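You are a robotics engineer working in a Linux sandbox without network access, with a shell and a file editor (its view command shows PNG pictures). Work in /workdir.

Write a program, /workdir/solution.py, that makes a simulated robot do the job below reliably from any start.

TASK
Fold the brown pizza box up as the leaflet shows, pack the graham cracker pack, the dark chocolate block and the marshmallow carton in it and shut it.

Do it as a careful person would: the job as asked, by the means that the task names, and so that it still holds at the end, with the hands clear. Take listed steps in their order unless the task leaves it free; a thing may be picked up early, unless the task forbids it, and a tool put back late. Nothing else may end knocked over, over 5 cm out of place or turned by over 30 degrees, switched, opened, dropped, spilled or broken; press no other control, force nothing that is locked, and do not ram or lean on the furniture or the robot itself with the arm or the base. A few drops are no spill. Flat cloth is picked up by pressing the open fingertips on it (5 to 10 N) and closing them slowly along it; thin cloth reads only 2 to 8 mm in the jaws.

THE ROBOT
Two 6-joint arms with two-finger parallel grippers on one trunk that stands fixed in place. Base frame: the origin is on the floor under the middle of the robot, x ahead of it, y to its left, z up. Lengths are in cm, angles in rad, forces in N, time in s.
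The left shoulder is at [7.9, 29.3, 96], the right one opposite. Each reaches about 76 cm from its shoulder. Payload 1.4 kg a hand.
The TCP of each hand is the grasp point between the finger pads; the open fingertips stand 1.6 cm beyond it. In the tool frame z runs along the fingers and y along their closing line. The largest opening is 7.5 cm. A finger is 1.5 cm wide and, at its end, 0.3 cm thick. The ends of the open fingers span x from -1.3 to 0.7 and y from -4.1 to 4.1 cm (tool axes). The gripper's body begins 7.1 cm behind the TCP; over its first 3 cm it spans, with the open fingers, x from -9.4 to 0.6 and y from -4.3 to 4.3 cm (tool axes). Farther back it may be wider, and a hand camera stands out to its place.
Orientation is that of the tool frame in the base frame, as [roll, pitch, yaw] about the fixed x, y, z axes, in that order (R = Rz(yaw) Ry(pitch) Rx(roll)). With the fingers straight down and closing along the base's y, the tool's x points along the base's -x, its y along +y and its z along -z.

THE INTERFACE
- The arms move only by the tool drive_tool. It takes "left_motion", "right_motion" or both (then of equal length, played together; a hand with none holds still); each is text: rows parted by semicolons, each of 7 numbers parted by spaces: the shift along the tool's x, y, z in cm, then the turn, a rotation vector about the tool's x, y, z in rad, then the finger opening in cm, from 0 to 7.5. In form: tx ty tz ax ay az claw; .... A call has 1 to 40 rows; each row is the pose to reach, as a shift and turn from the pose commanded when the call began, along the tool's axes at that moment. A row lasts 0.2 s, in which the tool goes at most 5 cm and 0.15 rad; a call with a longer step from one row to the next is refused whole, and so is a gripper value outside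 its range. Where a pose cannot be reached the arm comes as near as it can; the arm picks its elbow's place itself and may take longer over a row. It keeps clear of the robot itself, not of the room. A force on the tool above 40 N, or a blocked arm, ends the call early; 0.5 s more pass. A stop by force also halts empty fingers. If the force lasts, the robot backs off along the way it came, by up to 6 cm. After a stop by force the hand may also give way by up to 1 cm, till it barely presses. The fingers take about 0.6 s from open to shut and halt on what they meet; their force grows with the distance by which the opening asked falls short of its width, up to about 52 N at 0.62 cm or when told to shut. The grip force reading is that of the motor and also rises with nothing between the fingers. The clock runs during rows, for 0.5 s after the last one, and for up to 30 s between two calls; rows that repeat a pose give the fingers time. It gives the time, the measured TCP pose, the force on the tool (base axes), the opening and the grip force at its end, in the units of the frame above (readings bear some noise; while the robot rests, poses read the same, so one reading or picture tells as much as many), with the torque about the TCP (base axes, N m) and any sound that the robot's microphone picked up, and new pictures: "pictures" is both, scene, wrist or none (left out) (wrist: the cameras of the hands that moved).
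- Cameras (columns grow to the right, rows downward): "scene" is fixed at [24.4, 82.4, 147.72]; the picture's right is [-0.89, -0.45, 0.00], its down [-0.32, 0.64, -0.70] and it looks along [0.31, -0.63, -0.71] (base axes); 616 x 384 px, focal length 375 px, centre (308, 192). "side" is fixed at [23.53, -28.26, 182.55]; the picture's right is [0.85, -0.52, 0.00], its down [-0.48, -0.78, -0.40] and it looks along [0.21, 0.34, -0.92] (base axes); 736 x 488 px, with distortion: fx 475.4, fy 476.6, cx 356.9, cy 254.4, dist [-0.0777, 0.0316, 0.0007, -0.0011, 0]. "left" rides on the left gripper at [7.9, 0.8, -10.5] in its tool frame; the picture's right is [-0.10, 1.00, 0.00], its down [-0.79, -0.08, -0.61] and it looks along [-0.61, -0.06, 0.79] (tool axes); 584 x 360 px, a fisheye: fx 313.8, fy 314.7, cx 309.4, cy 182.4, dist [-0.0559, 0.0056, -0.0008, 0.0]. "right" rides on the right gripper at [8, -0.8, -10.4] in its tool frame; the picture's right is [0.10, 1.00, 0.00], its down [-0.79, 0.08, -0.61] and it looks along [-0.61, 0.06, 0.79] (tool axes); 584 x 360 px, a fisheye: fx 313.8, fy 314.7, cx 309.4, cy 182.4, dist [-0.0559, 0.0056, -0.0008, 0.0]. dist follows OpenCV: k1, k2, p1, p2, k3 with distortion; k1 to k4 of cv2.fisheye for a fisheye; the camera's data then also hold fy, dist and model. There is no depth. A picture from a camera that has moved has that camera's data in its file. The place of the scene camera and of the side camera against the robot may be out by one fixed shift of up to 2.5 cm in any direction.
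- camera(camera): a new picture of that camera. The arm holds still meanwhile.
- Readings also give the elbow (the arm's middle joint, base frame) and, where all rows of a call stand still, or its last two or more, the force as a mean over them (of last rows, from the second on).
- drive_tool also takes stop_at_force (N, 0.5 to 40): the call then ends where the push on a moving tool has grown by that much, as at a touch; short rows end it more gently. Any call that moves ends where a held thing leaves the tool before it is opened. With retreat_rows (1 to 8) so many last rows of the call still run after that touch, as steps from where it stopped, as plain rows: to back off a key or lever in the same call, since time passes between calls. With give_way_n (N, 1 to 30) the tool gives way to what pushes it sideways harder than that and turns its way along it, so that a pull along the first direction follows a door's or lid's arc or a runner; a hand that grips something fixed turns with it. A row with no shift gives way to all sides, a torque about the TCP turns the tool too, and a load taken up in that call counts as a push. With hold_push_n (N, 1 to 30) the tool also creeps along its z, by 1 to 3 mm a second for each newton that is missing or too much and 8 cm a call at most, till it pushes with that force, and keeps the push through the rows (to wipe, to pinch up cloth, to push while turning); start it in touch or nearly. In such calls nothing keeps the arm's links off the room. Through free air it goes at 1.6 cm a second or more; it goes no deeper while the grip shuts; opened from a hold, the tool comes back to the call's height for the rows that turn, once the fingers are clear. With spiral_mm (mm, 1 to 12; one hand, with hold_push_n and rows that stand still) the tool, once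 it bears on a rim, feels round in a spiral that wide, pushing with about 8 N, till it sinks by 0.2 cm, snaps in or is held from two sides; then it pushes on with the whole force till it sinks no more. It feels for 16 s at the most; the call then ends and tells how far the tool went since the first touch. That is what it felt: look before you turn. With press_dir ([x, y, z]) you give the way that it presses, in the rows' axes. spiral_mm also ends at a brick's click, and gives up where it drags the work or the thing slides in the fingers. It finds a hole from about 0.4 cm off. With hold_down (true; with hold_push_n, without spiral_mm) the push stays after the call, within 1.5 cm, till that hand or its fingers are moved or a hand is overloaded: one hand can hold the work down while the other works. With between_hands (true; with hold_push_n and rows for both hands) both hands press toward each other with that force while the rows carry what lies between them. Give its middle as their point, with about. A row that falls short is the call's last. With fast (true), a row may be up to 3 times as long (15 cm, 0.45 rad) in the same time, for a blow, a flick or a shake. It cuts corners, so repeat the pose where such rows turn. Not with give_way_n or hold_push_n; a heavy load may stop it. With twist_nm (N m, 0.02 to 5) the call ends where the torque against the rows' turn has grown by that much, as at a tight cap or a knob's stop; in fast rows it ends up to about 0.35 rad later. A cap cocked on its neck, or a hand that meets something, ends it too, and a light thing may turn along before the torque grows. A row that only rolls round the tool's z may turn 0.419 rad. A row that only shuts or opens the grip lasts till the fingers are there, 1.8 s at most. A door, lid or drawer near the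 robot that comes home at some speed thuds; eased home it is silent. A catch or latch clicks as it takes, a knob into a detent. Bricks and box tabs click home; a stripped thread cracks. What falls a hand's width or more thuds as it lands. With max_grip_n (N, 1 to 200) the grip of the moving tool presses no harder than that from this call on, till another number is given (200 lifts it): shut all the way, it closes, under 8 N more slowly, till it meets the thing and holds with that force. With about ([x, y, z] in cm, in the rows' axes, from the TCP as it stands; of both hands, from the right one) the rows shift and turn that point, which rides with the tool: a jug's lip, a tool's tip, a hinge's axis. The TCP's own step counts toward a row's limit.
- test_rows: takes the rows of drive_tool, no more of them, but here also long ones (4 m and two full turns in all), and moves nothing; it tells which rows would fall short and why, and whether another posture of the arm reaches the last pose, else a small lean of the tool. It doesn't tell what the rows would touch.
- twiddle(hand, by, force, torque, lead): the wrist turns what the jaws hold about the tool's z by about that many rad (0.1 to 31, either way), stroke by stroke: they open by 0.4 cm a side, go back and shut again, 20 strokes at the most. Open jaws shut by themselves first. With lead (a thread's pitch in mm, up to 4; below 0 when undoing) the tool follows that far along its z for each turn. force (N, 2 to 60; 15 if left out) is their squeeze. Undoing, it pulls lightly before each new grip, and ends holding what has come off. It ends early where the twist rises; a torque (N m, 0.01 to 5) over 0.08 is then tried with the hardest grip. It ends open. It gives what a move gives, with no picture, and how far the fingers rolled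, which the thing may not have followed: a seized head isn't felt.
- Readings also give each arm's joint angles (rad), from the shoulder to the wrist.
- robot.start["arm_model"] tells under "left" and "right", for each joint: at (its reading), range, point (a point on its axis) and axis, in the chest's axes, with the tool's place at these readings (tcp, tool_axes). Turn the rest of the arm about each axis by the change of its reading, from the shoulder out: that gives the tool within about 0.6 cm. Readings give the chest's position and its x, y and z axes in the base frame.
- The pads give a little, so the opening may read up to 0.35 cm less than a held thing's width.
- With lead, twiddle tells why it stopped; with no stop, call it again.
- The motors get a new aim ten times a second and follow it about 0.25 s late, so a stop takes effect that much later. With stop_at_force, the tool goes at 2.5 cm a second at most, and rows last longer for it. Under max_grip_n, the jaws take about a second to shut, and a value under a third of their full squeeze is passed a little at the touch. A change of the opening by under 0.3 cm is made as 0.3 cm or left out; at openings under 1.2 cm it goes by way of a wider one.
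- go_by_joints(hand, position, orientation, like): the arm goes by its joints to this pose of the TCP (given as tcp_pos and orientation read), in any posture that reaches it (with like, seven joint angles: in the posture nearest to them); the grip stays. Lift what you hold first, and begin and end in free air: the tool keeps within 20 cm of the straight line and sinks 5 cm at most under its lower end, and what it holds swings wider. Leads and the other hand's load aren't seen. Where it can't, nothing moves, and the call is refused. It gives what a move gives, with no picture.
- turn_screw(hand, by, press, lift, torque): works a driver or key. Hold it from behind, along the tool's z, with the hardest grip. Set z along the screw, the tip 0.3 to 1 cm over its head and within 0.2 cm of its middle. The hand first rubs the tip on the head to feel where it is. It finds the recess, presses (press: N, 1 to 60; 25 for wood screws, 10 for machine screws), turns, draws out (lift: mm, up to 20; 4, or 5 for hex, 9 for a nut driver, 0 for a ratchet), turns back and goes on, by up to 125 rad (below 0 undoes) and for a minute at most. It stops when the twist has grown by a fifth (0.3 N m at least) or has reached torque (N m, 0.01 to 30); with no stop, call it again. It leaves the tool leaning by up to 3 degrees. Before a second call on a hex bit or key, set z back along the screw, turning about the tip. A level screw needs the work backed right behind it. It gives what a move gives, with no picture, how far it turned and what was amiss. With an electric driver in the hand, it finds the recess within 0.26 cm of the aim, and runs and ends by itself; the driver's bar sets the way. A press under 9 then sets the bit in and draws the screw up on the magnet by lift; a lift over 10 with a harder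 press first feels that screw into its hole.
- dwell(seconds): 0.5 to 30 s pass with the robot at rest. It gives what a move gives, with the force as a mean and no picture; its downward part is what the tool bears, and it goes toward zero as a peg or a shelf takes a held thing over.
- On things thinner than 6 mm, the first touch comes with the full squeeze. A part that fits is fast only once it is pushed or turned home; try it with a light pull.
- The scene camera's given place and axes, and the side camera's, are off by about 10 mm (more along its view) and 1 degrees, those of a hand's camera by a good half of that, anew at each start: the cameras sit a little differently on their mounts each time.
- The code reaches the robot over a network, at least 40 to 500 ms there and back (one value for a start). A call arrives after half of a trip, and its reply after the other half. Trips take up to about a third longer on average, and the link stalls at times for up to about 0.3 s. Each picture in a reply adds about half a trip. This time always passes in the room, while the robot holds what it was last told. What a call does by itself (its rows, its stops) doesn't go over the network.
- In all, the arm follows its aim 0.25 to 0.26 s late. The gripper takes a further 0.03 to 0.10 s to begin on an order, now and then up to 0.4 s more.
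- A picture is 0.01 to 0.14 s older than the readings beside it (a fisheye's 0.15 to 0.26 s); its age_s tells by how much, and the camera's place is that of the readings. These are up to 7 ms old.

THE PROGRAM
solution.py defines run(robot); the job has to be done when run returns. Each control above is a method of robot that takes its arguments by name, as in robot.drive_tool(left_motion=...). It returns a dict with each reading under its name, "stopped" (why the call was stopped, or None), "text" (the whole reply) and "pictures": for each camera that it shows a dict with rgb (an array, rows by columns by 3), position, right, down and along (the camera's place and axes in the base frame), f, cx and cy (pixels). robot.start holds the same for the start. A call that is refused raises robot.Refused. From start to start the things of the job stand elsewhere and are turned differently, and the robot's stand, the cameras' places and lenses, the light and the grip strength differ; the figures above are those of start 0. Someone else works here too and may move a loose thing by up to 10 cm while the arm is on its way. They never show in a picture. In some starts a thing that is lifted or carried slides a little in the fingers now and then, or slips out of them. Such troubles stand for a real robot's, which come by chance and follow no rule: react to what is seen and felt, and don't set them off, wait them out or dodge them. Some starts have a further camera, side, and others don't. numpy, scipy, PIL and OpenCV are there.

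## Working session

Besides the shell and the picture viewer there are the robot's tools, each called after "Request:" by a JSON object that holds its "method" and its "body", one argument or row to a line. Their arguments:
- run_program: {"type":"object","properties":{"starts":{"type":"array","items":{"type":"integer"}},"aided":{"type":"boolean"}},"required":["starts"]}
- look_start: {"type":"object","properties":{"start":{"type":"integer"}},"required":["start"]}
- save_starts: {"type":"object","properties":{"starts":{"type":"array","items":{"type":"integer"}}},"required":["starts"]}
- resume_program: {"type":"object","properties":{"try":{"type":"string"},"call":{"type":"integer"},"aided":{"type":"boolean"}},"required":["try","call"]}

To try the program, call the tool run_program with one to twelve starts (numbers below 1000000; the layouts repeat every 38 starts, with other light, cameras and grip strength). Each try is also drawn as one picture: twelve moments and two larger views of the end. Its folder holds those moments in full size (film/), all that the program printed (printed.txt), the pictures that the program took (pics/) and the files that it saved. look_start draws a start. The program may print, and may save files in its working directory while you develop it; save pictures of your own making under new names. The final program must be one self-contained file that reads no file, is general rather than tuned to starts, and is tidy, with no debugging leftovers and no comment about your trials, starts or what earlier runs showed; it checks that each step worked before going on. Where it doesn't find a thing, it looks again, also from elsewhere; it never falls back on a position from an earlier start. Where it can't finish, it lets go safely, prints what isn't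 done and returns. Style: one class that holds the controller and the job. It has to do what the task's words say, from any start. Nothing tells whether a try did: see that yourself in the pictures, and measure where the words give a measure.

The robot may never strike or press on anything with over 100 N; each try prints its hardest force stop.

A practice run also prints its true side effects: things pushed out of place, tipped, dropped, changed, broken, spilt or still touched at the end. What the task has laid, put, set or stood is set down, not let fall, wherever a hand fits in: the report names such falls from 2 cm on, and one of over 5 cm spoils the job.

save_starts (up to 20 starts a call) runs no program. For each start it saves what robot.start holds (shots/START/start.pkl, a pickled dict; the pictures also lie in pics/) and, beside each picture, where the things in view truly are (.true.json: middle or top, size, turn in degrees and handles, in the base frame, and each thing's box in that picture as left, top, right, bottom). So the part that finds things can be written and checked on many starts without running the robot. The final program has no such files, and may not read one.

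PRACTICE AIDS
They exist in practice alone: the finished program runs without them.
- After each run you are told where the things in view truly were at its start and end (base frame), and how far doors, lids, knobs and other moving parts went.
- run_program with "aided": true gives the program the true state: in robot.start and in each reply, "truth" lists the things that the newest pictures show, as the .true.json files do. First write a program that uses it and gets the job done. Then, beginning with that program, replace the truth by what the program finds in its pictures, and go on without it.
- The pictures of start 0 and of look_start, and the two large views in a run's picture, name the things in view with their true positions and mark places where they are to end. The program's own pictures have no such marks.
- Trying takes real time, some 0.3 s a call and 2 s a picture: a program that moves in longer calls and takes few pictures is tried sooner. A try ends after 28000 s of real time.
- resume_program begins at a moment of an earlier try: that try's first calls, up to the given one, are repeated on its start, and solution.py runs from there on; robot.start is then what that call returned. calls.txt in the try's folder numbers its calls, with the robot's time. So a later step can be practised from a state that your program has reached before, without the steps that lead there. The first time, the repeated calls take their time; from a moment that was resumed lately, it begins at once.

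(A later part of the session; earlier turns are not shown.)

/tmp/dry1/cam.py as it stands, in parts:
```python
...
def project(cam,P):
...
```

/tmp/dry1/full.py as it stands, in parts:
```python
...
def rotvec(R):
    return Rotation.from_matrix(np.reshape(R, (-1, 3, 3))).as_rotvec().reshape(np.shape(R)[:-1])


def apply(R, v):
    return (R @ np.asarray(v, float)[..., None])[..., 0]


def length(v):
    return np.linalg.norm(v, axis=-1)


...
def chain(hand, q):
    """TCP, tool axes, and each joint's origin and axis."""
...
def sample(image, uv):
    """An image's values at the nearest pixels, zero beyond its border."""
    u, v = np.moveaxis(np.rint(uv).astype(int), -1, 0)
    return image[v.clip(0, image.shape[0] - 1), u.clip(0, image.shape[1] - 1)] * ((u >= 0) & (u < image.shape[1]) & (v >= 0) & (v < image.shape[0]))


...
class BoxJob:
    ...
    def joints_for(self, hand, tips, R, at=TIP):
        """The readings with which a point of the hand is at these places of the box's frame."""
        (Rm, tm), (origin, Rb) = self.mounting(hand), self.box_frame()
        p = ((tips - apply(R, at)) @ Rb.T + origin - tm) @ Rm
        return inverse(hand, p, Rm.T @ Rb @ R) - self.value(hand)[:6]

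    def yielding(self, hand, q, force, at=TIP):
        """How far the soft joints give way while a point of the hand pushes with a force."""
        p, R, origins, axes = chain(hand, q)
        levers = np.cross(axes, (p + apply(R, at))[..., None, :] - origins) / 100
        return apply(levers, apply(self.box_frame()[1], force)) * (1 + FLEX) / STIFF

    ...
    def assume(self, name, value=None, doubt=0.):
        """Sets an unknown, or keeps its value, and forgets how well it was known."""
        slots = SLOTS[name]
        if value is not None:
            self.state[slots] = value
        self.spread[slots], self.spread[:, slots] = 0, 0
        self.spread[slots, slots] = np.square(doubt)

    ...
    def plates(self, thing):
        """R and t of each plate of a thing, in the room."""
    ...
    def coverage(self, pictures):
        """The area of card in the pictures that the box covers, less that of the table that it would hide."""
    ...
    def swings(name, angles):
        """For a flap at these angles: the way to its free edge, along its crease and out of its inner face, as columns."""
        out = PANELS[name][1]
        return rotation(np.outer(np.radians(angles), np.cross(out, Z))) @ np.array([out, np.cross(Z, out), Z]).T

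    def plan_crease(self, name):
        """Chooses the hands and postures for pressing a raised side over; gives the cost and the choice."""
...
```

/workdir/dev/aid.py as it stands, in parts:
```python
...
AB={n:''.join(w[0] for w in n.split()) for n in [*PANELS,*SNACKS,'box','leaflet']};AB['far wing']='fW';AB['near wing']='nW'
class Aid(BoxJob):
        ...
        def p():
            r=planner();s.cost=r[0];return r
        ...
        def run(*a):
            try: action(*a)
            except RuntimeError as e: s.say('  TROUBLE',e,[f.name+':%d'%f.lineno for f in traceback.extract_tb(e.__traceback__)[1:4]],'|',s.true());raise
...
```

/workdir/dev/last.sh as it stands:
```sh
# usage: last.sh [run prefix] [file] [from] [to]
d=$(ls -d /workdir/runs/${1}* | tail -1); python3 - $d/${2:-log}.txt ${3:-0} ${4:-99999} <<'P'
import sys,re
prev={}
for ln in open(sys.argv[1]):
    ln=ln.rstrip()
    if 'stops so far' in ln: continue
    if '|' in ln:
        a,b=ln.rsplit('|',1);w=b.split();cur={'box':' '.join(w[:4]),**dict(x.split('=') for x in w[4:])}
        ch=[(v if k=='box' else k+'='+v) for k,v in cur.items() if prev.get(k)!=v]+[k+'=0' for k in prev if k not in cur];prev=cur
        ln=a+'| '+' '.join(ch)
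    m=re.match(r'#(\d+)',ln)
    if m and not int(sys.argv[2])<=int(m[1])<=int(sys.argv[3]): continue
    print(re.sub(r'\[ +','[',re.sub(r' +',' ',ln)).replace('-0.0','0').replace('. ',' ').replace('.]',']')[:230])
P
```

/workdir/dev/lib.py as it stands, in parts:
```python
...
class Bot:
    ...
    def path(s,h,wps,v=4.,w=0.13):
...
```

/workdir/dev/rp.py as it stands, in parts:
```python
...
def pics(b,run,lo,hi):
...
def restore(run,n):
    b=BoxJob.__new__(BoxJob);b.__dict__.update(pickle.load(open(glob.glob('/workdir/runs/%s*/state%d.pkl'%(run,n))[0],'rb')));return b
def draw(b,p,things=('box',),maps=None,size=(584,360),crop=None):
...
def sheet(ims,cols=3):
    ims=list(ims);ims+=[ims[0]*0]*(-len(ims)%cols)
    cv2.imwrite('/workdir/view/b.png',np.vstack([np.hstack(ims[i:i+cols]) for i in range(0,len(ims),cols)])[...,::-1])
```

```bash
cd /workdir; ls -l --time-style=full-iso runs/075_start*/log.txt | cut -c30-; for s in 2 7; do echo == $s; bash dev/last.sh 075_start$s | sed 's/\[[-0-9, ]*, [-0-9]*\]//; s/\[[-0-9, ]*$//' | cut -c1-150; done
```

```text
 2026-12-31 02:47:14.504263915 +0000 runs/075_start0/log.txt
 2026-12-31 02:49:06.577417229 +0000 runs/075_start1/log.txt
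 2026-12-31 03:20:11.061032681 +0000 runs/075_start2/log.txt
 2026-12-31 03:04:27.336307478 +0000 runs/075_start7/log.txt
== 2
#43 survey e[0.7 0.3 0.1] z74.82  [215, 168, 157, 125, 144, 146, 144, 150, 258, 260, 128, 122, 24, 29, 48, 36, 55, 19] | 38.1 19.2 y5 t0
#43 start_flap ns c0 l t=87/84
#60 seen e[0.7 0.3 0] | 38.1 19.1 y5 t0 ns=14
#60 raise_flap ns c14 r t=134/154
#90 seen e[0.7 0.3 0.4] | 38.8 19.3 y5 t0 ns=76
#90 start_flap fs c1 l t=236/271
#109 seen e[0.7 0.2 0.5] | 39.0 19.3 y5 t0 ns=75 fs=12
#109 slide b [38 17 0.2] left t=292/354
#126 seen e[0.7 0.3 0.5] | 37.8 17.0 y8 t0 ns=76
#126 slide b [36 14 0.2] left t=348/423
#143 seen e[0.5 0.3 -0.1] | 35.9 13.8 y9 t0
#143 raise_flap fs c6 l t=402/481
#172 seen e[0.6 0.3 0.4] | 35.8 13.5 y8 t0 ns=74 fs=84 ffe=-1 fbe=-1
#172 crease ns c0 l t=498/626
#201 seen e[0.5 0.3 0.5] nfe+18 nbe+19 | ns=90 fs=83 nfe=-18 nbe=-19
#201 crease fs c0 l t=574/727
#232 seen e[0.6 0.2 0.2] nfe+18 ffe+10 nbe+19 fbe+10 | 35.7 13.4 y8 t0 fs=87 ffe=-10 fbe=-10
#232 start_flap iw c0 r t=666/823
#249 seen e[0.5 0.4 0.3] nfe+18 ffe+10 nbe+19 fbe+10 | 35.8 13.3 y8 t0 iw=9
#249 fold_ear nfe c3 r t=713/874
#272 seen e[0.6 0.3 0.3] nfe+39 ffe+10 nbe+19 fbe+10 | 35.0 13.5 y9 t0 ns=88 nfe=-19
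#272 slide b [40 17 0] left t=776/950
#289 seen e[0.6 0.4 -0.1] nfe+40 ffe+10 nbe+19 fbe+10 | 39.0 16.5 y0 t0 ns=89
#289 fold_ear nfe c2 r t=821/996
#312 seen e[0.5 0.3 0.7] ffe+10 nbe+12 fbe+10 | 38.5 16.3 y-2 t0 ns=88 nfe=-18 nbe=-12
#312 fold_ear nfe c3 r t=877/1066
#335 seen e[0.5 0.4 0.0] ffe+10 nbe+12 fbe+10 | 38.1 16.3 y-1 t0 ns=87 fs=86 nfe=85
#335 fold_ear ffe c2 r t=936/1139
#358 seen e[0.7 0.4 0.5] nbe+12 fbe+7 | 37.2 16.3 y-1 t0 ffe=88 fbe=-7
#358 roll_front fw c1 r t=995/1218
#385 seen e[0.6 0.3 0.6] nbe+12 fbe+7 wt-9 iw+10 | 37.2 16.4 y-1 t0 fw=43 wt=1 iw=11
#385 lock_front iw c31 r t=1054/1436
#426 seen e[0.4 0.3 -0.4] nfe-4 nbe+12 fbe+7 wt-7  | 37.2 16.4 y0 t0 ns=90 fs=89 nfe=90 ffe=90 fw=90 wt=79 iw=100
#426 fold_ear nbe c4 l t=1191/1672
#438 >> heard: click, click
#448 seen e[0.5 0.4 -0.1] nfe-5 ffe-5 nbe+4 fbe+7 wt-9 | 36.4 15.7 y-1 t0 ns=89 nbe=83 wt=81 iw=98
#448 fold_ear fbe c3 l t=1246/1754
#455 TROUBLE the box is not where it was ['fold_ear:1344', 'hover:57', 'hover:716'] | 36.5 15.7 y-1 t1
#469 seen e[0.6 0.4 0.2] nfe-6 ffe-6 nbe+4 wt-11 | 35.7 14.6 y-3 t0 wt=83 iw=97
#469 fold_ear fbe c3 l t=1292/1824
#491 seen e[0.7 0.3 0.3] nfe-5 ffe-5 nbe+4 wt-13 iw+4 | 35.3 13.8 y-3 t0 fbe=87 wt=84 iw=95
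#491 start_flap lf c0 l t=1351/1909
#509 seen e[0.5 0.3 0.3] nfe-5 ffe-6 nbe+4 wt-13 iw+4 | 35.4 14.0 y-3 t0 lf=15
#509 raise_lid bw c4 l t=1395/1968
#539 seen e[0.6 0.4 0.2] nfe-5 ffe-5 wt-13 iw+5 | 35.0 11.4 y-4 t0 nbe=84 fbe=86 bw=34 l=8 fW=1 lf=2
#539 twist nW c1 l t=1480/2122
#564 seen e[0.7 0.4 -0.2] nfe-4 ffe-5 nbe+3 wt-14 iw+5 l-3 nW-4 lf+17 | 35.1 11.0 y-5 t0 bw=33 nW=80 lf=-18 l=0
#564 slide b [40 11 0] left t=1557/2276
#581 seen e[0.7 0.3 0.1] nfe-5 ffe-5 wt-14 iw+5 l-4 nW-3 lf+15 | 39.6 10.1 y-1 t0 bw=32 nW=79
#581 twist nW c3 l t=1612/2336
#606 seen e[0.6 0.2 -0.1] nfe-5 ffe-5 wt-14 iw+5 lf+11 | 39.7 9.9 y-1 t0 nbe=83 bw=27 l=-1 nW=90
#606 slide b [46 14 0.5] left t=1688/2492
#623 seen e[0.7 0.2 0.3] nfe-5 ffe-5 wt-15 iw+5 lf+8 | 45.1 13.3 y24 t0
#623 twist fW c3 l t=1730/2532
#648 seen e[0.6 0.4 0.4] nfe-5 ffe-6 wt-16 iw+5 | 45.1 11.9 y22 t0 bw=13 l=-14 nW=89 fW=52 lf=-10
#648 twist fW c5 l t=1819/2691
#673 seen e[0.7 0.5 -0.2] nfe-5 ffe-6 wt-16 iw+5 | 44.2 11.6 y23 t0 bw=12 l=-13 fW=91 lf=-9
#677 END t=1916/2865 14 | 
== 7
#43 survey e[-0.1 0.6 -0.1] z74.77  [-55, 46, 99, 51, 104, 84, 53, 102, 166, 165, 86, 159, 0, 46, 40, 48, 37, 29] | 30.1 7.0 y30 t0
#43 start_flap ns c3 l t=90/88
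#60 seen e[-0.1 0.5 -0.3]  | 30.0 7.0 y30 t0 ns=12
#60 slide b [38 11 0.5] left t=129/148
#74 seen e[-0.1 0.6 0.4] | 38.1 10.0 y33 t0
#74 raise_flap ns c7 r t=172/188
#104 seen e[0 0.6 0.6] | 38.9 10.5 y34 t0 ns=66 fs=1 nfe=1
#104 start_flap fs c0 l t=255/297
#122 seen e[-0.2 0.6 0.6] | 39.1 10.6 y34 t0 fs=13
#122 raise_flap fs c3 l t=304/355
#151 seen e[0.1 0.7 0.6] | 39.2 10.4 y34 t0 ns=65 fs=83 ffe=-1 fbe=-1
#151 crease ns c1 r t=389/486
#180 seen e[-0.3 0.7 0.6] nfe+14 nbe+15 dcb[0.7 -0.5]-0 | ns=88 nfe=-14 nbe=-15
#180 crease fs c1 r t=458/574
#192 >> stopped in row 4 (right hand): the arm was blocked (hand on something outside); the commanded pose is now the measured one
#192 TROUBLE the right arm stopped: stopped in row 4 (right hand): the arm was blocked (hand on something outside); the commanded pose is now the meas
#207 seen e[-0.1 0.5 0.6] nfe+14 nbe+15 | 37.3 9.4 y31 t0 fs=83
#207 start_flap iw c0 r t=521/653
#226 seen e[-0.2 0.6 0.7] nfe+14 nbe+15  | 37.4 9.3 y31 t0 iw=11
#226 slide b [40 11 0] left t=572/709
#243 seen e[0.0 0.4 0.8] nfe+14 nbe+15 iw+3 | 
#243 slide b [42 11 0] left t=613/748
#260 seen e[0 0.4 0.7] nfe+14 nbe+15 iw+4 | 
#260 slide b [40 11 0] left t=664/789
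#277 seen e[0.0 0.4 0.5] nfe+14 nbe+15 iw+4 | 
#277 slide b [40 11 0] left t=709/826
#294 seen e[0 0.5 0.6] nfe+14 nbe+15 iw+4 | 
#294 slide b [42 11 0.2] left t=756/868
#311 seen e[-0.1 0.5 0.7] nfe+14 nbe+15 iw+4 | 
#311 fold_ear nfe c32 r t=795/902
#334 seen e[-0.2 0.6 0.5] nbe+10 iw+4 | 37.5 19.7 y35 t0 ns=71 nfe=-13 nbe=-10
#334 slide b [40 11 0.2] left t=852/952
#351 seen e[-0.1 0.6 0.6] nbe+10 iw+4 | 
#351 slide b [42 14 0] left t=890/989
#368 seen e[-0.2 0.6 0.5] nbe+10 iw+4 | 
#368 slide b [40 11 0] left t=932/1029
#385 seen e[-0.2 0.6 0.5] nbe+10 iw+5 | 
#385 slide b [40 11 0] left t=972/1062
#402 seen e[-0.2 0.7 0.5] nbe+10 iw+5 dcb[0.7 -0.6]-0 | 
#402 slide b [40 11 0.2] left t=1013/1101
#419 seen e[-0.3 0.8 0.5] nbe+10 iw+4 dcb[0.8 -0.6]-0 | 
#419 fold_ear nfe c32 r t=1049/1132
#427 TROUBLE the box is not where it was ['fold_ear:1344', 'hover:57', 'hover:716'] | 
#441 seen e[-0.3 0.6 0.5] nbe+10 iw+4 dcb[0.8 -0.5]0 | 
#441 slide b [40 11 0] left t=1098/1182
#458 seen e[-0.3 0.8 0.5] nbe+10 iw+5 dcb[0.7 -0.6]0 | 
#458 slide b [42 11 0.2] left t=1138/1227
#475 seen e[-0.1 0.6 0.6] nbe+10 iw+4 | 
#475 slide b [40 11 0.2] left t=1175/1267
#492 seen e[-0.2 0.6 0.6] nbe+10 iw+4 dcb[0.7 -0.4]-0 | 
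#492 slide b [40 11 0.2] left t=1211/1306
#509 seen e[-0.2 0.6 0.5] nbe+10 iw+4 dcb[0.7 -0.4]-0 | 
#509 slide b [42 11 0.2] left t=1248/1343
#526 seen e[-0.2 0.7 0.5] nbe+10 iw+4 dcb[0.7 -0.5]-0 | 
#526 fold_ear nfe c32 r t=1287/1377
#534 TROUBLE the box is not where it was ['fold_ear:1344', 'hover:57', 'hover:716'] | 
#548 seen e[-0.3 0.6 0.6] nbe+10 iw+4 dcb[0.8 -0.4]-0 | 
#548 slide b [40 11 0.2] left t=1339/1421
#565 seen e[-0.2 0.7 0.6] nbe+10 iw+4 dcb[0.8 -0.5]-0 | 
#565 slide b [42 11 0.2] left t=1374/1457
#582 seen e[-0.3 0.6 0.6] nbe+10 iw+4 dcb[0.8 -0.5]0 | 
#582 slide b [40 11 0] left t=1411/1496
#599 seen e[-0.3 0.7 0.5] nbe+10 iw+4 dcb[0.8 -0.5]-0 | 
#599 slide b [38 11 0.2] left t=1450/1529
#616 seen e[-0.2 0.7 0.6] nbe+10 iw+4 dcb[0.8 -0.5]0 | 
#616 slide b [40 11 0] left t=1485/1561
#633 seen e[-0.2 0.6 0.6] nbe+10 iw+3 dcb[0.7 -0.4]0 | 
#633 fold_ear nfe c32 r t=1526/1602
#641 TROUBLE the box is not where it was ['fold_ear:1344', 'hover:57', 'hover:716'] | 
#655 seen e[-0.3 0.5 0.6] nbe+10 iw+3 dcb[0.9 -0.4]-0 | 
#655 slide b [40 11 0] left t=1575/1654
#672 seen e[-0.2 0.6 0.6] nbe+10 dcb[0.8 -0.5]-0 | 
#672 slide b [42 11 0.2] left t=1619/1700
#689 seen e[-0.2 0.7 0.6] nbe+10 dcb[0.8 -0.5]-0 | 
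#689 slide b [40 11 0] left t=1658/1741
#706 seen e[-0.2 0.6 0.6] nbe+10 iw+3 dcb[0.8 -0.5]-0 | 
#706 slide b [40 11 0] left t=1700/1782
#723 seen e[-0.2 0.6 0.6] nbe+10 dcb[0.8 -0.5]0 | 
#723 slide b [40 11 0.2] left t=1740/1826
#740 seen e[-0.2 0.7 0.6] nbe+10 dcb[0.8 -0.5]-0 | 
#740 fold_ear nfe c32 r t=1777/1864
#748 TROUBLE the box is not where it was ['fold_ear:1344', 'hover:57', 'hover:716'] | 
#762 seen e[-0.3 0.6 0.7] nbe+10 dcb[0.9 -0.5]-0 | 
#768 END t=1839/1922 6 | 
```

```bash
cat /tmp/d3.txt | sed 's/Not done.*//' | cut -c1-330
```

```text
5 74s @48,19,-0.2 [>48,20,-0.2] [>40,23,-0.2] !raise_flap:ns no free way for the right arm [1219, 29] raise:fs=9 [>44,23,0.0] [>40,23,0.0] [>38,23,-0.1] [>40,14,-0.1] [>44,14,0.2] [>40,11,0.0] [>42,14,0.5] [>42,5,0.2]
6 44s @41,13,0.1 raise:fs=7 [>42,11,0.0] [>44,5,0.6] !twist:lf the left arm cannot reach [1538, 1491] [mc63,-3>44,-16,2.9]
8 37s @41,17,-0.1 [>38,14,0.0] [>46,11,0.6] !shut_lid:l no free way for the left arm [1698, 29]
9 53s @48,16,0.5 [>40,14,0.5] [>42,20,0.2] raise:fs=7 [>40,11,0.2] [>44,8,0.6] [>44,8,0.3]
11 38s @31,14,0.1 [>40,14,0.1] [>38,11,0.0] raise:fs=8 [>40,14,0.0] [>40,8,0.2] [>44,8,0.6] [>44,8,0.3]
12 53s @51,20,0.5 [>38,17,0.5] raise:ns=9 [>40,17,0.2] [>42,11,0.0] [>44,8,0.6] [>44,8,0.2]
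13 33s @41,14,-0.2 [>44,11,0.0] [>46,8,0.6] !shut_lid:l no free way for the left arm [1698, 29]
Giving up, as the hands cannot get at the box. 
14 17s @52,26,0.6
15 67s @53,18,0.3 [>40,20,0.3] raise:ns=9 [>42,20,0.0] [>42,11,0.2] [>42,8,0.0] [>44,11,0.5] [dcb70,-15>44,-31,-1.7]
17 29s @37,10,-0.3 [>44,11,0.0] [>46,8,0.6] [gcp60,-14>40,-16,-1.4] !shut_lid:l no free way for the left arm [1698, 29]
18 48s @50,12,-0.5 [>42,2,-0.5] [>40,5,-0.1] [>44,8,0.6] [>44,8,0.3] [mc64,-14>38,-16,1.9]
19 48s @48,17,0.4 [>40,14,0.4] [>40,11,0.0] [>44,8,0.6] [>44,5,0.3]
20 45s @45,22,-0.1 [>38,23,-0.1] [>38,20,0.2] [>36,20,0.0] !lock_front:iw the right arm cannot reach [1418, 662] [>42,11,0.2] [>44,11,0.5]
21 58s @44,26,0.2 [>40,17,0.2] raise:fs=8 [>40,20,0.0] [>42,11,0.0] [>44,8,0.6] [>44,11,0.3]
22 65s @38,26,-0.5 raise:ns=11 [>40,23,-0.1] roll_:fw=8 [>42,11,0.2] [>42,11,0.0] [>46,8,0.6] [dcb63,-6>50,-10,-1.6] !shut_lid:l no free way for the left arm [1698, 29]
23 77s @40,23,-0.2 [>38,23,-0.3] raise:fs=10 [>36,26,-0.1] [>42,23,0.2] roll_:fw=8 [>40,17,0.0] !lock_front:iw the right arm cannot reach [1418, 662] [>46,8,0.2] [>44,8,0.5]
Giving up, as the hands cannot get at the dark chocolate block. 
24 62s @46,25,0.6 [>32,23,0.6] [>32,20,0.6] raise:ns=13 [>36,23,0.2] [>40,14,-0.1] [>42,14,0.2] [>44,14,0.6]
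25 45s @41,19,0.5 [>38,14,0.5] [>40,17,0.2] [>42,8,0.0] [>44,8,0.6] [>44,8,0.3]
26 23s @46,12,-0.1 [>40,8,0.0] [>46,5,0.6] !shut_lid:l no free way for the left arm [1698, 29]
27 34s @48,2,0.1 [>42,5,0.1] [>40,11,0.0] [>44,8,0.6] [>44,5,0.3]
28 38s @35,-3,0.2 raise:fs=7 [>40,8,0.0] [>44,8,0.6] [>44,8,0.2]
29 37s @39,10,-0.2 [>38,14,-0.1] [>36,11,0.0] raise:fs=8 [>40,11,0.5] !twist:fW the left arm cannot reach [1538, 1491] [gcp29,-22>38,-19,0.6]
30 40s @41,13,0.4 [>38,11,0.0] [>44,8,0.6] [>44,8,0.3] [mc61,-8>40,-13,-0.7]
31 69s @31,20,0.4 [>38,23,0.4] [>36,23,0.4] raise:ns=13 raise:fs=8 [>40,23,0.2] [>36,23,0.2] [>36,23,0.0] [>40,11,0.0] [>42,14,0.5] [>42,2,0.2]
32 58s @31,17,-0.0 [>38,17,-0.0] [>36,14,0.0] [>36,17,-0.1] raise:fs=10 [>38,11,0.2] [>40,11,0.0] [>38,5,0.0] fold_:fbe=10 [>42,5,0.5] [gcp24,-27>38,-19,2.6]
33 57s @41,27,-0.2 [>36,26,-0.2] raise:ns=8 !raise_flap:ns no free way for the right arm [1219, 29] raise:fs=9 [>40,14,0.0] [>46,17,0.6] [>46,11,0.6] !shut_lid:l no free way for the left arm [1698, 29]
34 43s @36,21,-0.4 raise:ns=9 [>38,23,-0.1] [>40,8,0.0] [>44,8,0.5]
Giving up, as the hands cannot get at the dark chocolate block. 
35 42s @42,20,-0.0 [>42,8,-0.0] raise:fs=7 [>40,11,0.0] [>44,8,0.6] [>44,8,0.2]
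36 37s @49,10,0.4 [>42,8,0.4] [>40,11,0.0] [>44,8,0.6] [>44,5,0.3] [mc70,-5>48,-13,-2.2]
37 43s @47,2,0.0 [>42,5,0.0] [>40,8,0.0] raise:fs=8 [>44,8,0.6] [>44,5,0.3]
```

```bash
cd /workdir; bash dev/last.sh 075_start7 moves 181 236 | grep -v seen | cut -c1-150; echo; bash dev/last.sh 075_start1 moves 74 152 | grep -v "seen\|start_flap" | cut -c1-150
```

```text
#183 l glance 96 [0.1 -0 -0.2] e[-0.1 0.7 0.4] nfe+14 nbe+15
#184 l hold_down [0 18 0] at [0 18 0.4] F -1 1 6 g0.0 | 
#185 l hold_down [0 18 0.4] at [0.1 18 0.3] F 0 -1 25 g0.0 | 
#187 r glance 46 [0.1 0.2 0.1] e[-0.1 0.9 0.6] nfe+14 nbe+15
#188 r crease [10.9 0 4 ] at [10.8 -0 4.2] F 2 1 1 g1.6 | fs=76
#189 r shove [8.9 0 4.5] at [8.5 0.1 4.3] F -6 -6 1 g1.6 | fs=99
#190 r shove [7.6 0 4.3] at [7.1 0.1 3.9] F 8 8 -2 g1.6 | fs=117
#191 r shove [6.5 0 3.9] at [6.1 0.1 3.1] F 7 7 0 g1.6 | fs=135
#192 >> stopped in row 4 (right hand): the arm was blocked (hand on something outside); the commanded pose is now the measured one
#192 r shove [5.6 0 3.2] at [7 0 3.8] F 1 0 1 g1.6 | 38.6 10.1 y34 t0 fs=109
#192 TROUBLE the right arm stopped: stopped in row 4 (right hand): the arm was blocked (hand on something outside); the commanded pose is now the meas
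#194 r release at [5.6 -0.1 3 ] F 2 1 0 g4.1 | 37.9 9.7 y33 t0 fs=95
#195 r withdraw [5.6 -0.1 11.2] at [5.1 -0.1 10.2] F 3 3 -1 g4.1 | 37.4 9.4 y31 t0 fs=83
#196 l release at [1.1 14 4 ] F -2 0 1 g2.5 | 37.3 9.4 y31 t0
#197 l withdraw [1.1 14 8.7] at [2.4 11.8 13 ] F 2 0 -2 g2.5 | 
#207 start_flap iw c0 r t=521/653
#210 r glance 82 [-0 -0 0.2] e[-0.1 0.5 0.8] nfe+14 nbe+15
#211 r start_flap [-2 -15.2 0.1] at [-1.7 -15.2 0.4] F -1 0 2 g6.4 | 
#212 r start_flap at [-2 -18.4 0.4] F 0 1 31 g6.4 | 
#213 r start_flap at [-1.9 -18.1 0.4] F -2 0 31 g5.8 | 37.4 9.3 y31 t0
#214 r start_flap at [-1.7 -17.5 2.4] F 4 -4 25 g5.2 | wt=3 iw=30
#215 r start_flap at [-1.9 -17.7 1.9] F 4 -1 28 g5.2 | iw=24 wt=0
#216 r start_flap at [-1.9 -18.4 1.8] F -3 -2 -1 g6.4 | iw=11
#217 r start_flap [-1.9 -15.2 7.4] at [-2.1 -15.2 7.1] F -6 -4 -1 g6.4 | 
#226 slide b [40 11 0] left t=572/709
#229 l glance 84 [0.6 -0.5 0 ] e[0.4 0.1 0.7] nfe+14 nbe+15
#230 l take_wall [-9.2 0 3 ] at [-7.4 -3.3 11.3] F 0 0 1 g4.5 | 
#231 l take_wall [-8.8 0 3 ] at [-6.9 -3.1 11 ] F -1 1 -1 g0.0 | 
#232 l take_wall [-6.9 -3.1 11 ] at [-5.3 -4.3 19.4] F -6 7 -2 g0.0 | 
#233 l slide [-4.5 4.1 3.1] at [-2.7 0.8 10.1] F 1 -1 0 g0.0 | 
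#234 l leave_wall [-8.8 0 3 ] at [-5.6 -1.8 9.8] F 1 0 0 g4.5 | 
#235 l leave_wall [-8.8 0 10 ] at [-6.6 -0.5 16.5] F 2 -3 0 g4.5 | 

#74 raise_flap ns c3 l t=165/172
#76 r glance 150 [0.1 -0 -0.2] e[0 -0.3 -0.3]
#77 r hold_down [4 -3 0.2] at [4 -2.8 0.6] F -7 -5 2 g0.0 | 
#78 r hold_down [4 -2.8 0.6] at [4.3 -2.6 0.9] F 2 2 20 g0.0 | 
#79 >> left hand out of reach, approached as far as the arm can: row 13 (row 13: the arm would meet the other arm; short by 1.2 cm and 0.035 rad)
#79 l glance 150 [0 0 0] e[0 -0.3 -0.3]
#79 TROUBLE the left arm stopped: out of reach ['raise_flap:1219', 'hover:57', 'hover:713'] | 
#81 l release at [-11.7 1 8.7] F -2 3 1 g7.5 | 
#82 >> left hand out of reach, approached as far as the arm can: row 1 (row 1: the arm would meet the other arm; short by 0.6 cm and 0.0 rad)
#82 l withdraw [-11.7 4 16.7] at [-11.7 1.1 8.7] F -1 1 -1 g7.5 | 
#83 r release at [3.3 -2.5 1 ] F 1 1 3 g2.6 | 38.2 8.2 y11 t0
#84 r withdraw [3.3 -2.5 8.9] at [3.3 -2.5 8.4] F -1 -1 -2 g2.6 | 
#94 raise_flap ns c3 r t=211/219
#97 l glance 107 [-0.1 -0.1 0.2] e[-0.2 -0.4 0.4]
#98 l hold_down [3 0 0.2] at [3.4 -0 0.5] F -2 1 1 g0.0 | 
#99 l hold_down [3.4 -0 0.6] at [3.3 0.1 0.6] F 0 -1 26 g0.0 | 
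#101 r glance 131 [-0 0.1 -0.2] e[-0.2 -0.3 0.2]
#102 r raise_flap [-15.2 0 1.2] at [-15 0.2 1.5] F -2 -2 3 g5.0 | 
#103 r raise_flap [-14 0 0.2] at [-14 -0.1 0.4] F -7 -6 0 g5.0 | ns=12
#104 r shove [-13.7 0 0.9] at [-13.9 -0.3 0.9] F -6 -1 -1 g5.1 | ns=18
#105 r shove [-13.3 0 1.9] at [-13.5 -0.1 1.7] F -5 1 -1 g5.1 | ns=27
#106 r shove [-12.5 0 2.7] at [-13.3 -0.1 2.3] F -4 2 -1 g5.1 | ns=33
#107 r shove [-11.6 0 3.3] at [-12.7 -0.1 3.1] F -5 2 0 g5.1 | ns=44
#108 r shove [-10 0 3.8] at [-12.7 -0 3.3] F -10 -2 5 g5.1 | ns=45
#109 r shove [-10 0 3.8] at [-9.1 0.1 4.5] F -7 -1 1 g5.1 | ns=89
#110 r raise_flap [-9.2 0 3.4] at [-9 0 3.5] F 2 1 0 g0.0 | ns=61
#111 l withdraw [3.4 -0.1 9 ] at [3.3 -0.1 8.8] F 4 -2 -1 g0.0 | 
#113 r bend [-6.1 0 2.2] at [-6.4 -0.1 2 ] F -9 -3 2 g0.0 | 
#115 r bend [-8.9 0 3.4] at [-8.8 -0.2 3.3] F 1 1 -1 g0.0 | 
#116 r leave_wall [-8.9 0 3.4] at [-8.7 -0.1 3.4] F 0 1 0 g4.5 | 37.4 7.9 y10 t0 ns=53
#117 r leave_wall [-8.9 0 10.4] at [-8.9 -0.2 10.1] F 2 2 -2 g4.5 | 
#128 l glance 102 [-0.1 0.2 -0.1] e[-0.2 -0.2 0.0]
#143 slide b [38 11 0] left t=355/381
#146 l glance 115 [0 -0 0.1] e[0 -0.4 0.2]
#147 l take_wall [-9.2 0 3 ] at [-9.2 -0.4 3.4] F -1 -1 2 g4.5 | ns=45
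#148 l take_wall [-8.8 0 3 ] at [-8.8 -0.2 3.1] F 3 -4 -1 g0.0 | ns=46
#149 l take_wall [-8.8 -0.2 3.1] at [-8.8 -0.3 3.1] F 0 1 0 g0.0 | 
#150 l slide [-7.5 4.9 3.1] at [-7.7 4.9 2.9] F 2 -3 -2 g0.0 | 
#151 l leave_wall [-8.8 0 3 ] at [-8.9 -0 3 ] F 0 1 0 g4.5 | 
#152 l leave_wall [-8.8 0 10 ] at [-8.8 0.1 9.8] F -2 2 0 g4.5 | 
```

```bash
cd /workdir; cat > dev/t50.py <<'E'
import sys;sys.path.insert(0,'/workdir/dev')
from rp import *
b=restore('075_start0',218);b.cameras={}
P=pics(b,'075_start0',207,218)
print([(p['nc'],p['name']) for p in P])
for a in(-18,0,44,88):
    b.assume('near front ear',a);print(a,[round(b.coverage([p])) for p in P])
sheet([draw(b,p,crop=70 if p['name'] not in HANDS else None,size=(520,320)) for p in P],2)
b=restore('075_start7',180)
c,hand,hinge,R,finger,spot,axes=b.plan_crease('far side');at=pad(HOOK_GAP,finger)
fr=b.swings('far side',[150])[0];q=b.joints_for(hand,hinge+4.2*fr[:,0],R,at)
for f in(6,8,11):
    l=b.yielding(hand,q,f*fr[:,2],at);A,B=chain(hand,q),chain(hand,q+l);print(f,l.round(2)*10,length(A[0]-B[0]),length(rotvec(A[1].T@B[1])))
E
python3 dev/t50.py
```

```text
[(212, 'scene'), (213, 'side'), (215, 'left'), (218, 'right')]
-18 [748, 1276, 821, 429]
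0 [747, 1275, 815, 427]
44 [748, 1275, 814, 427]
88 [749, 1275, 814, 427]
6 [ 0.1  0.5  0.4  1.4  0.2 -0.2] 7.074423404324613 0.21921334008387425
8 [ 0.1  0.6  0.5  1.8  0.3 -0.3] 9.358726824390239 0.29240957795901606
11 [ 0.1  0.9  0.7  2.5  0.4 -0.4] 12.704446061472476 0.40231350412303923
```

View /workdir/view/b.png

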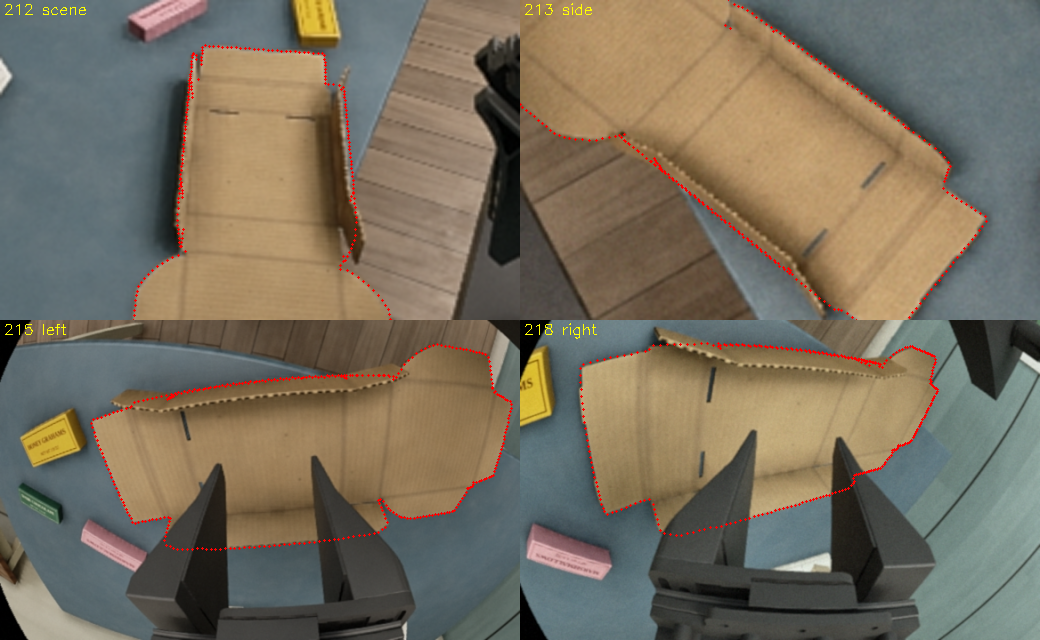

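```bash
cd /workdir; cat >> dev/rp.py <<'E'
def events(run):
    """(call, step before, true folds) of each observe"""
    d=sorted(glob.glob('/workdir/runs/%s*'%run))[-1];o=[];step=''
    inv={v:k for k,v in AB.items()}
    for ln in open(d+'/log.txt'):
        w=ln.split()
        if ' t=' in ln and 'END' not in ln: step=w[1]+' '+w[2]
        if len(w)>1 and w[1]=='seen':
            T=dict.fromkeys(PANELS,0.)
            for x in ln.rsplit('|',1)[1].split()[4:]: k,v=x.split('=');T[[n for n in PANELS if AB[n]==k][0]]=float(v)
            o.append((int(w[0][1:]),step,T))
    return o
E
cat > dev/t51.py <<'E'
import sys;sys.path.insert(0,'/workdir/dev')
from rp import *
def ridge(p,k=.22):
    light=np.log(p['smooth'].mean(-1)+6)
    return np.minimum(1,cv2.morphologyEx(light,cv2.MORPH_GRADIENT,np.ones((3,3)))/k)*(cv2.dilate(p['box'],np.ones((3,3)))>0)
def edges(b,P):
    (R,t),(plate,local,_)=b.plates('box'),RIMS['box'];pts=apply(R[plate],local)+t[plate];pts=pts[pts[:,2]>b.table+2]
    return np.array([(sample(p['ridge'],b.project(p,pts))-.4).sum() for p in P])
ims=[]
for run in('075_start0','075_start2','075_start7'):
  for n,step,T in events(run):
    if not step.startswith('fold_ear') or n>500 or 220<n<300 and run=='075_start0': continue
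    b=restore(run,n);b.cameras={};P=pics(b,run,n-8,n)[-4:]
    for p in P: p['ridge']=ridge(p)
    for k,v in T.items(): b.assume(k,v)
    name=[k for k in PANELS if AB[k]==step.split()[1]][0];A=np.arange(-30,125,4);C=[];E=[]
    for a in A: b.assume(name,a);C.append(b.coverage(P));E.append(edges(b,P))
    C=np.array(C);E=np.array(E);far=np.abs(A-T[name])>20;S=E.sum(1)
    print(run[-1],n,name,T[name],'area',A[C.argmax()],'%.1f'%(C.max()-C[far].max()),'edge',A[S.argmax()],'%.1f'%(S.max()-S[far].max()),A[E.argmax(0)],E.max(0)-E[far].max(0))
    if len(ims)<4 and T[name]>50: ims+=[np.uint8(np.dstack([p['ridge']*255]*3)) for p in P[-2:]]
sheet([cv2.resize(i,(520,320)) for i in ims],2)
E
python3 dev/t51.py
```

```text
0 218 near front ear -18.0 area -18 13.2 edge -18 16.5 [122  -6 -18 -18] [0.  3.5 7.6 8.3]
2 272 near front ear -19.0 area -18 17.2 edge -18 14.3 [ 10 -18 -18 -18] [0.  2.6 3.5 3.3]
2 312 near front ear -18.0 area -18 23.1 edge -18 16.6 [  2 -18   2 -18] [6.  2.2 0.2 6.3]
2 335 near front ear 85.0 area 74 0.1 edge 86 16.6 [82 86 86 86] [1.7 0.3 1.7 6.7]
2 358 far front ear 88.0 area 86 2.4 edge 90 19.1 [90 86 90 90] [1.  4.8 4.9 7.3]
2 448 near back ear 83.0 area 70 0.1 edge 82 18.3 [74 86 82 86] [0.3 1.6 6.2 3.9]
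2 469 far back ear -7.0 area -10 15.3 edge -6 23.8 [-10 -10  -2 -10] [6.1 7.6 3.7 4.3]
2 491 far back ear 87.0 area 82 1.3 edge 86 22.9 [78 86 86 86] [1.9 1.9 2.7 5.9]
7 334 near front ear -13.0 area -10 6.4 edge -10 4.9 [110  10 -10 -14] [0.  0.  3.  4.7]
7 441 near front ear -13.0 area -10 5.0 edge -10 7.1 [-10  10 -10 -14] [2.  0.  2.9 5.4]
```

View /workdir/view/b.png

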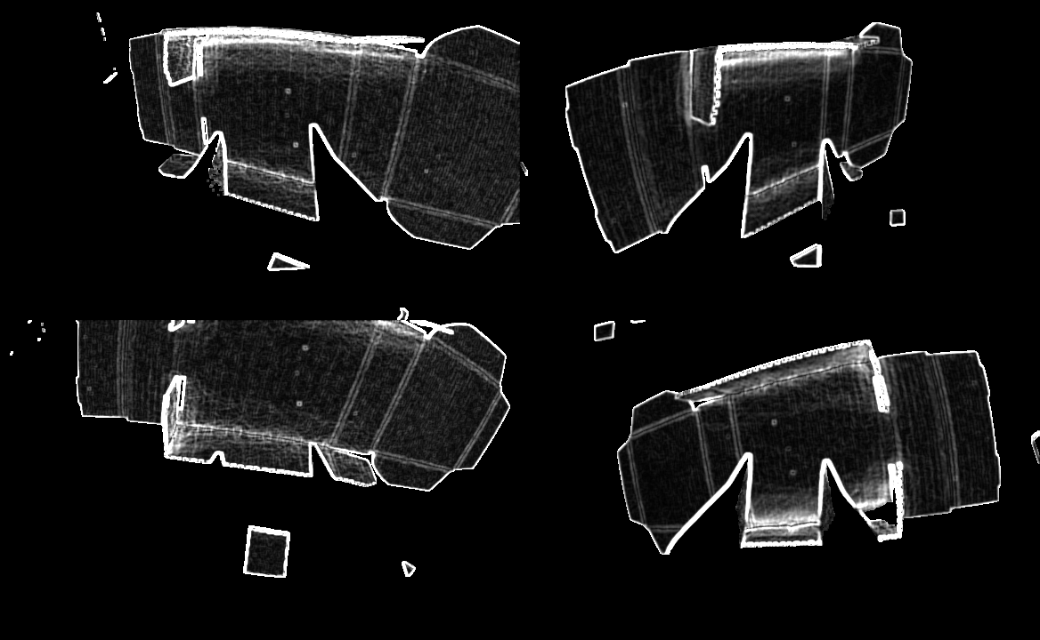

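```bash
cd /workdir; bash dev/last.sh 075_start2 moves 360 416 | grep -v "seen" | cut -c1-130;  bash dev/last.sh 075_start2 moves 512 665 | grep -v "seen\|glance\|take_wall\|slide\|leave_wall" | cut -c1-130
```

```text
#361 l glance 158 [-0.1 -0.1 -0 ] e[0.6 0.4 0.5] nbe+12 fbe+7
#362 l hold_down [-3 3 0] at [-2.8 3.1 0.2] F 0 1 1 g0.0 | 
#363 l hold_down [-2.8 3.1 0.4] at [-2.6 3.1 0.3] F 0 -2 26 g0.0 | 
#365 r glance 136 [-0 0.1 0.1] e[0.6 0.5 0.6] nbe+12 fbe+7
#366 r roll_front [0 -20.3 0.2] at [-0 -20.4 0.3] F -3 -6 2 g5.0 | iw=10
#367 r shove [0 -19.9 1.7] at [-0 -19.4 2 ] F -5 -6 1 g5.0 | fw=6 wt=5 iw=16
#368 r shove [0 -19 3.2] at [0 -18.7 3.2] F 2 0 -1 g5.0 | fw=11 wt=7 iw=17
#369 r shove [0 -17.7 4.7] at [0 -18 4.4] F 4 0 -5 g5.0 | fw=15 wt=10 iw=21
#370 r shove [0 -16.4 6 ] at [0 -16.7 5.8] F 3 -2 0 g5.0 | fw=26
#371 r shove [0 -14.8 7.6] at [-0.1 -14.4 7.9] F 4 -2 0 g5.0 | fw=46 wt=9 iw=20
#372 r shove [0 -12.9 8.8] at [-0 -12.7 9.1] F -4 -3 -1 g5.0 | nfe=86 fw=60 wt=7 iw=18
#373 r shove [0 -10.2 9.5] at [-0 -9.8 9.8] F -3 -4 0 g5.0 | nfe=88 fw=77
#374 r shove [0 -7.6 9.3] at [-0 -7.7 9.1] F -5 -5 1 g5.0 | nfe=90 ffe=90 fw=90 wt=8 iw=17
#375 r roll_front [0 -18.9 17.8] at [-0 -19.1 17.5] F 1 0 -3 g5.0 | 37.2 16.4 y-1 t0 nfe=85 ffe=88 fw=43 wt=1 iw=11
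#376 l withdraw [-2.6 3 9 ] at [-3 2.8 8.8] F 1 -1 -2 g0.0 | 
#385 lock_front iw c31 r t=1054/1436
#388 l glance 110 [0 -0.1 0.1] e[0.6 0.2 0.6] nbe+12 fbe+7 wt-10 iw+9
#389 l hold_down [0 3 0] at [0 2.9 0.3] F -1 2 4 g0.0 | 37.2 16.3 y-1 t0
#390 l hold_down [0 2.9 0.4] at [-0.1 2.8 0.3] F 2 0 26 g0.0 | 37.2 16.4 y-1 t0
#392 r glance 64 [0 -0.1 -0 ] e[0.7 0.1 0.6] nbe+12 fbe+7 wt-9 iw+10 gcp[-2.5 -5.7]0
#393 r lock_front [0 -16.6 7.2] at [-0.1 -16.5 7.2] F 1 -2 -2 g7.0 | 
#394 r shove [0 -7.9 9.3] at [-0.1 -8.8 8.5] F -1 -3 0 g7.0 | ns=86 nfe=90 ffe=90 fw=89 wt=3 iw=12
#395 r shove [0 -5.7 8.3] at [-0.1 -7.3 7.5] F 0 -6 7 g7.0 | nfe=91 ffe=91 fw=90 wt=25 iw=25
#396 r shove [0 -5.1 7.4] at [-0 -6.4 6.3] F -2 -5 6 g7.0 | nfe=94 ffe=94 fw=91 wt=60
#397 r shove [0 -5.1 6.4] at [0 -6.3 5.6] F 0 -4 10 g7.0 | ns=88 fs=88 nfe=95 ffe=95 wt=77 iw=26
#398 r lock_front [0 -5.3 5.2] at [0.1 -6.2 4.5] F 0 0 7 g4.9 | ns=90 fs=90 nfe=90 ffe=91 fw=89 wt=97 iw=29
#399 r lock_front [0 -6 4.1] at [0.1 -6.2 3.6] F -1 0 6 g4.0 | ffe=90 iw=42
#400 r lock_front [0 -9.3 1 ] at [-0.2 -9.1 0.9] F -1 -1 3 g3.1 | iw=57
#401 r lock_front [0 -9.3 1 ] at [-0.3 -9.3 0.7] F 4 4 2 g2.9 | fw=90 wt=93 iw=67
#402 r lock_front [0 -9.3 1 ] at [-0.2 -9.2 0.7] F 0 -2 -1 g0.9 | 37.3 16.4 y0 t0 wt=68 iw=112
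#403 r lock_front [0 -9.3 1 ] at [-0.1 -9.2 0.6] F 3 4 -2 g0.8 | wt=65 iw=115
#404 r seat_tabs [0 -8.8 0.8] at [-0.1 -8.6 0.6] F 2 4 0 g0.9 | wt=66 iw=114
#405 r seat_tabs [0 -8.8 2 ] at [-0.1 -8.8 0.5] F -2 -1 -11 g0.9 | 
#406 r seat_tabs [0 -8.8 0.6] at [-0 -8.6 0.7] F 0 1 9 g0.9 | wt=78 iw=103
#407 r seat_tabs [0 -8.8 0.8] at [-0 -8.7 0.6] F 3 3 -1 g0.9 | iw=102
#408 r seat_tabs [0 -8.8 2 ] at [-0.1 -8.7 0.6] F 1 2 -10 g0.9 | 37.2 16.4 y0 t1 fs=89 iw=103 bw=1
#409 r seat_tabs [0 -8.8 0.6] at [-0 -8.6 0.7] F 2 2 10 g0.9 | 37.2 16.4 y0 t0 wt=79 iw=101 bw=0
#410 r seat_tabs [0 -8.8 0.8] at [-0.1 -8.7 0.6] F 1 3 -1 g0.9 | 
#411 r seat_tabs [0 -8.8 2 ] at [-0.2 -8.7 0.6] F -1 -1 -11 g0.9 | 37.2 16.4 y0 t1 iw=102 bw=1
#412 r seat_tabs [0 -8.8 0.6] at [-0 -8.6 0.8] F 0 2 8 g0.9 | 37.2 16.4 y0 t0 iw=101 bw=0
#413 r seat_tabs [0 -8.8 0.8] at [-0.1 -8.7 0.6] F -1 -1 1 g0.9 | 
#414 r seat_tabs [0 -8.8 2 ] at [-0.2 -8.7 0.6] F 8 11 -13 g0.9 | 
#415 r seat_tabs [0 -8.8 0.6] at [0 -8.6 0.8] F 2 3 10 g0.9 | wt=80
#416 r lock_front [0 -8.8 10 ] at [-0.2 -9 9.4] F -6 -6 -2 g4.0 | wt=79 iw=100
#517 l raise_lid [-3 36.3 0.2] at [-2.8 36.2 0.2] F 1 4 0 g5.0 | fW=1 lf=16
#518 l shove [-3 36.1 2 ] at [-3 35.6 2.3] F 1 4 0 g5.0 | 35.5 13.9 y-3 t1 bw=1 l=3 lf=20
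#519 l shove [-3 35.3 3.8] at [-3.2 34.6 3.8] F -1 -1 1 g5.0 | bw=4 l=5
#520 l shove [-3 33.8 6.4] at [-3.2 33.9 6.1] F 1 3 -2 g5.0 | bw=8 l=7 lf=19
#521 l shove [-3 32.2 9.4] at [-3 32.4 9.4] F -5 -1 -2 g5.0 | bw=12 l=12 lf=20
#522 l shove [-3 30.4 12.3] at [-2.7 30.4 12.3] F 4 6 0 g5.0 | bw=17 l=15 lf=21
#523 l raise_lid [-3 30.2 12.3] at [-2.8 29.8 12.3] F 2 0 0 g0.2 | 35.5 14.0 y-3 t1 bw=18 lf=32
#524 l raise_lid [-3 -0.2 22.6] at [-2.7 1.4 22.3] F 1 1 0 g0.2 | 35.3 13.8 y-2 t0 fbe=90 bw=90 l=25 lf=-22
#526 l raise_lid [-3 22 21] at [-2.8 21.1 20.9] F 1 -2 -1 g0.2 | 35.4 13.9 y-3 t1 fbe=87 bw=50 l=12 lf=17
#527 l let_go [-3 22 21] at [-3 21.9 20.9] F 0 -1 -1 g4.4 | bw=47 l=11 lf=2
#528 l let_go [-3.4 22.7 26 ] at [-3.4 22.6 26.1] F -2 -2 -2 g4.4 | nbe=85 bw=39 l=10
#539 twist nW c1 l t=1480/2122
#547 l twist [-11.7 23.7 12 ] at [-11.5 23.8 12 ] F 0 3 -1 g6.5 | 
#548 l twist [-11.6 23.1 12.7] at [-11.4 23.3 12.5] F -1 1 1 g0.2 | bw=32 l=10 nW=13 lf=-9
#549 l twist [-5 23 13] at [-6 23.2 12.3] F -6 -1 2 g0.4 | 35.7 11.5 y-3 t0 nbe=83 bw=29 l=7 nW=131 lf=-37
#551 l twist [-8 21.4 14.6] at [-7.4 22.2 13.6] F 5 3 -3 g0.2 | 35.9 11.2 y-4 t1 nbe=85 bw=40 l=-5 nW=94 lf=-28
#552 l let_go [-8 21.4 14.6] at [-7.9 21.5 14.4] F -1 -1 0 g3.0 | 35.9 11.2 y-4 t2 nbe=84 bw=34 l=-1 nW=80 lf=-18
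#553 l let_go [-7.9 24.5 18.5] at [-7.9 24.3 18.7] F -2 -3 -1 g3.0 | 
#581 twist nW c3 l t=1612/2336
#589 l twist [-9 23.7 12.6] at [-9 24.1 12.5] F 0 7 0 g6.5 | 39.6 10.0 y-1 t0 nbe=83 bw=29 l=-1 lf=-22
#590 l twist [-9 23.7 12.6] at [-9 24 12.6] F -1 2 0 g0.2 | 39.7 9.9 y-2 t0 bw=28 nW=76 lf=-21
#591 l twist [-5 23 13] at [-5.1 23.2 13.1] F 0 2 2 g0.2 | 40.0 10.4 y2 t1 nbe=84 bw=32 l=6 nW=150 lf=-31
#593 l twist [-8 23.7 12.7] at [-7.8 23.9 12.7] F -2 -1 1 g0.2 | 40.1 10.0 y-1 t0 nbe=83 bw=28 l=-2 nW=93 lf=-25
#594 l let_go [-8 23.7 12.7] at [-7.8 23.8 12.6] F -1 1 1 g3.0 | bw=26 nW=90 lf=-20
#595 l let_go [-7.9 27.6 15.9] at [-7.8 27.2 15.8] F -4 -5 1 g3.0 | 40.1 10.0 y-1 t1 lf=-18
#623 twist fW c3 l t=1730/2532
#631 l twist [11.7 26.1 8.3] at [12.1 27.4 8.8] F -1 9 1 g6.5 | 45.0 12.8 y23 t0 bw=30 l=-2 lf=-39
#632 l twist [11.2 25.4 9.9] at [11 27 10.1] F 0 10 3 g0.2 | 45.5 12.1 y23 t9 ns=91 nbe=82 bw=6 l=17 fW=10 lf=-8
#633 l twist [5 25.8 9 ] at [6.6 25.2 14.6] F 0 2 7 g0.3 | 45.3 10.7 y18 t52 ns=90 nbe=83 bw=17 l=-31 nW=89 fW=89 lf=-19
#635 l twist [8 24.7 11.5] at [8.7 25.7 10.8] F 2 4 0 g0.2 | 47.1 11.9 y23 t26 ns=91 nbe=87 bw=28 l=-30 fW=71 lf=-16
#636 l let_go [8 24.7 11.5] at [8.5 25.2 11.5] F -3 -2 2 g3.0 | 47.5 12.4 y24 t8 bw=24 l=-15 fW=80 lf=-12
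#637 l let_go [8 29.2 13.6] at [7.9 29.2 13.8] F -4 -6 2 g3.0 | 47.4 12.5 y25 t7 nbe=85 bw=12 l=-14 fW=53 lf=-10
#648 twist fW c5 l t=1819/2691
#656 l twist [10.2 27.9 4 ] at [10 27.9 3.6] F 2 3 -1 g6.5 | 
#657 l twist [8.6 27.9 4.6] at [8.9 27.8 4.5] F 2 2 0 g0.2 | 45.0 11.9 y22 t1 fW=83 lf=-5
#658 l twist [5 25.8 9 ] at [5.4 26 9.1] F 1 -4 1 g0.2 | 44.9 11.9 y22 t1 l=-4 fW=151 lf=-10
#660 l twist [8 27.9 4.6] at [8.1 28 4.6] F -2 -4 3 g0.2 | 44.9 12.0 y22 t1 l=-14 fW=93 lf=-9
#661 l let_go [8 27.9 4.6] at [7.8 27.8 4.6] F 0 -1 -1 g3.0 | 44.8 12.0 y22 t1 fW=91
#662 l let_go [7.7 31.8 7.8] at [7.5 31.6 7.5] F -1 -4 0 g3.0 | 
```

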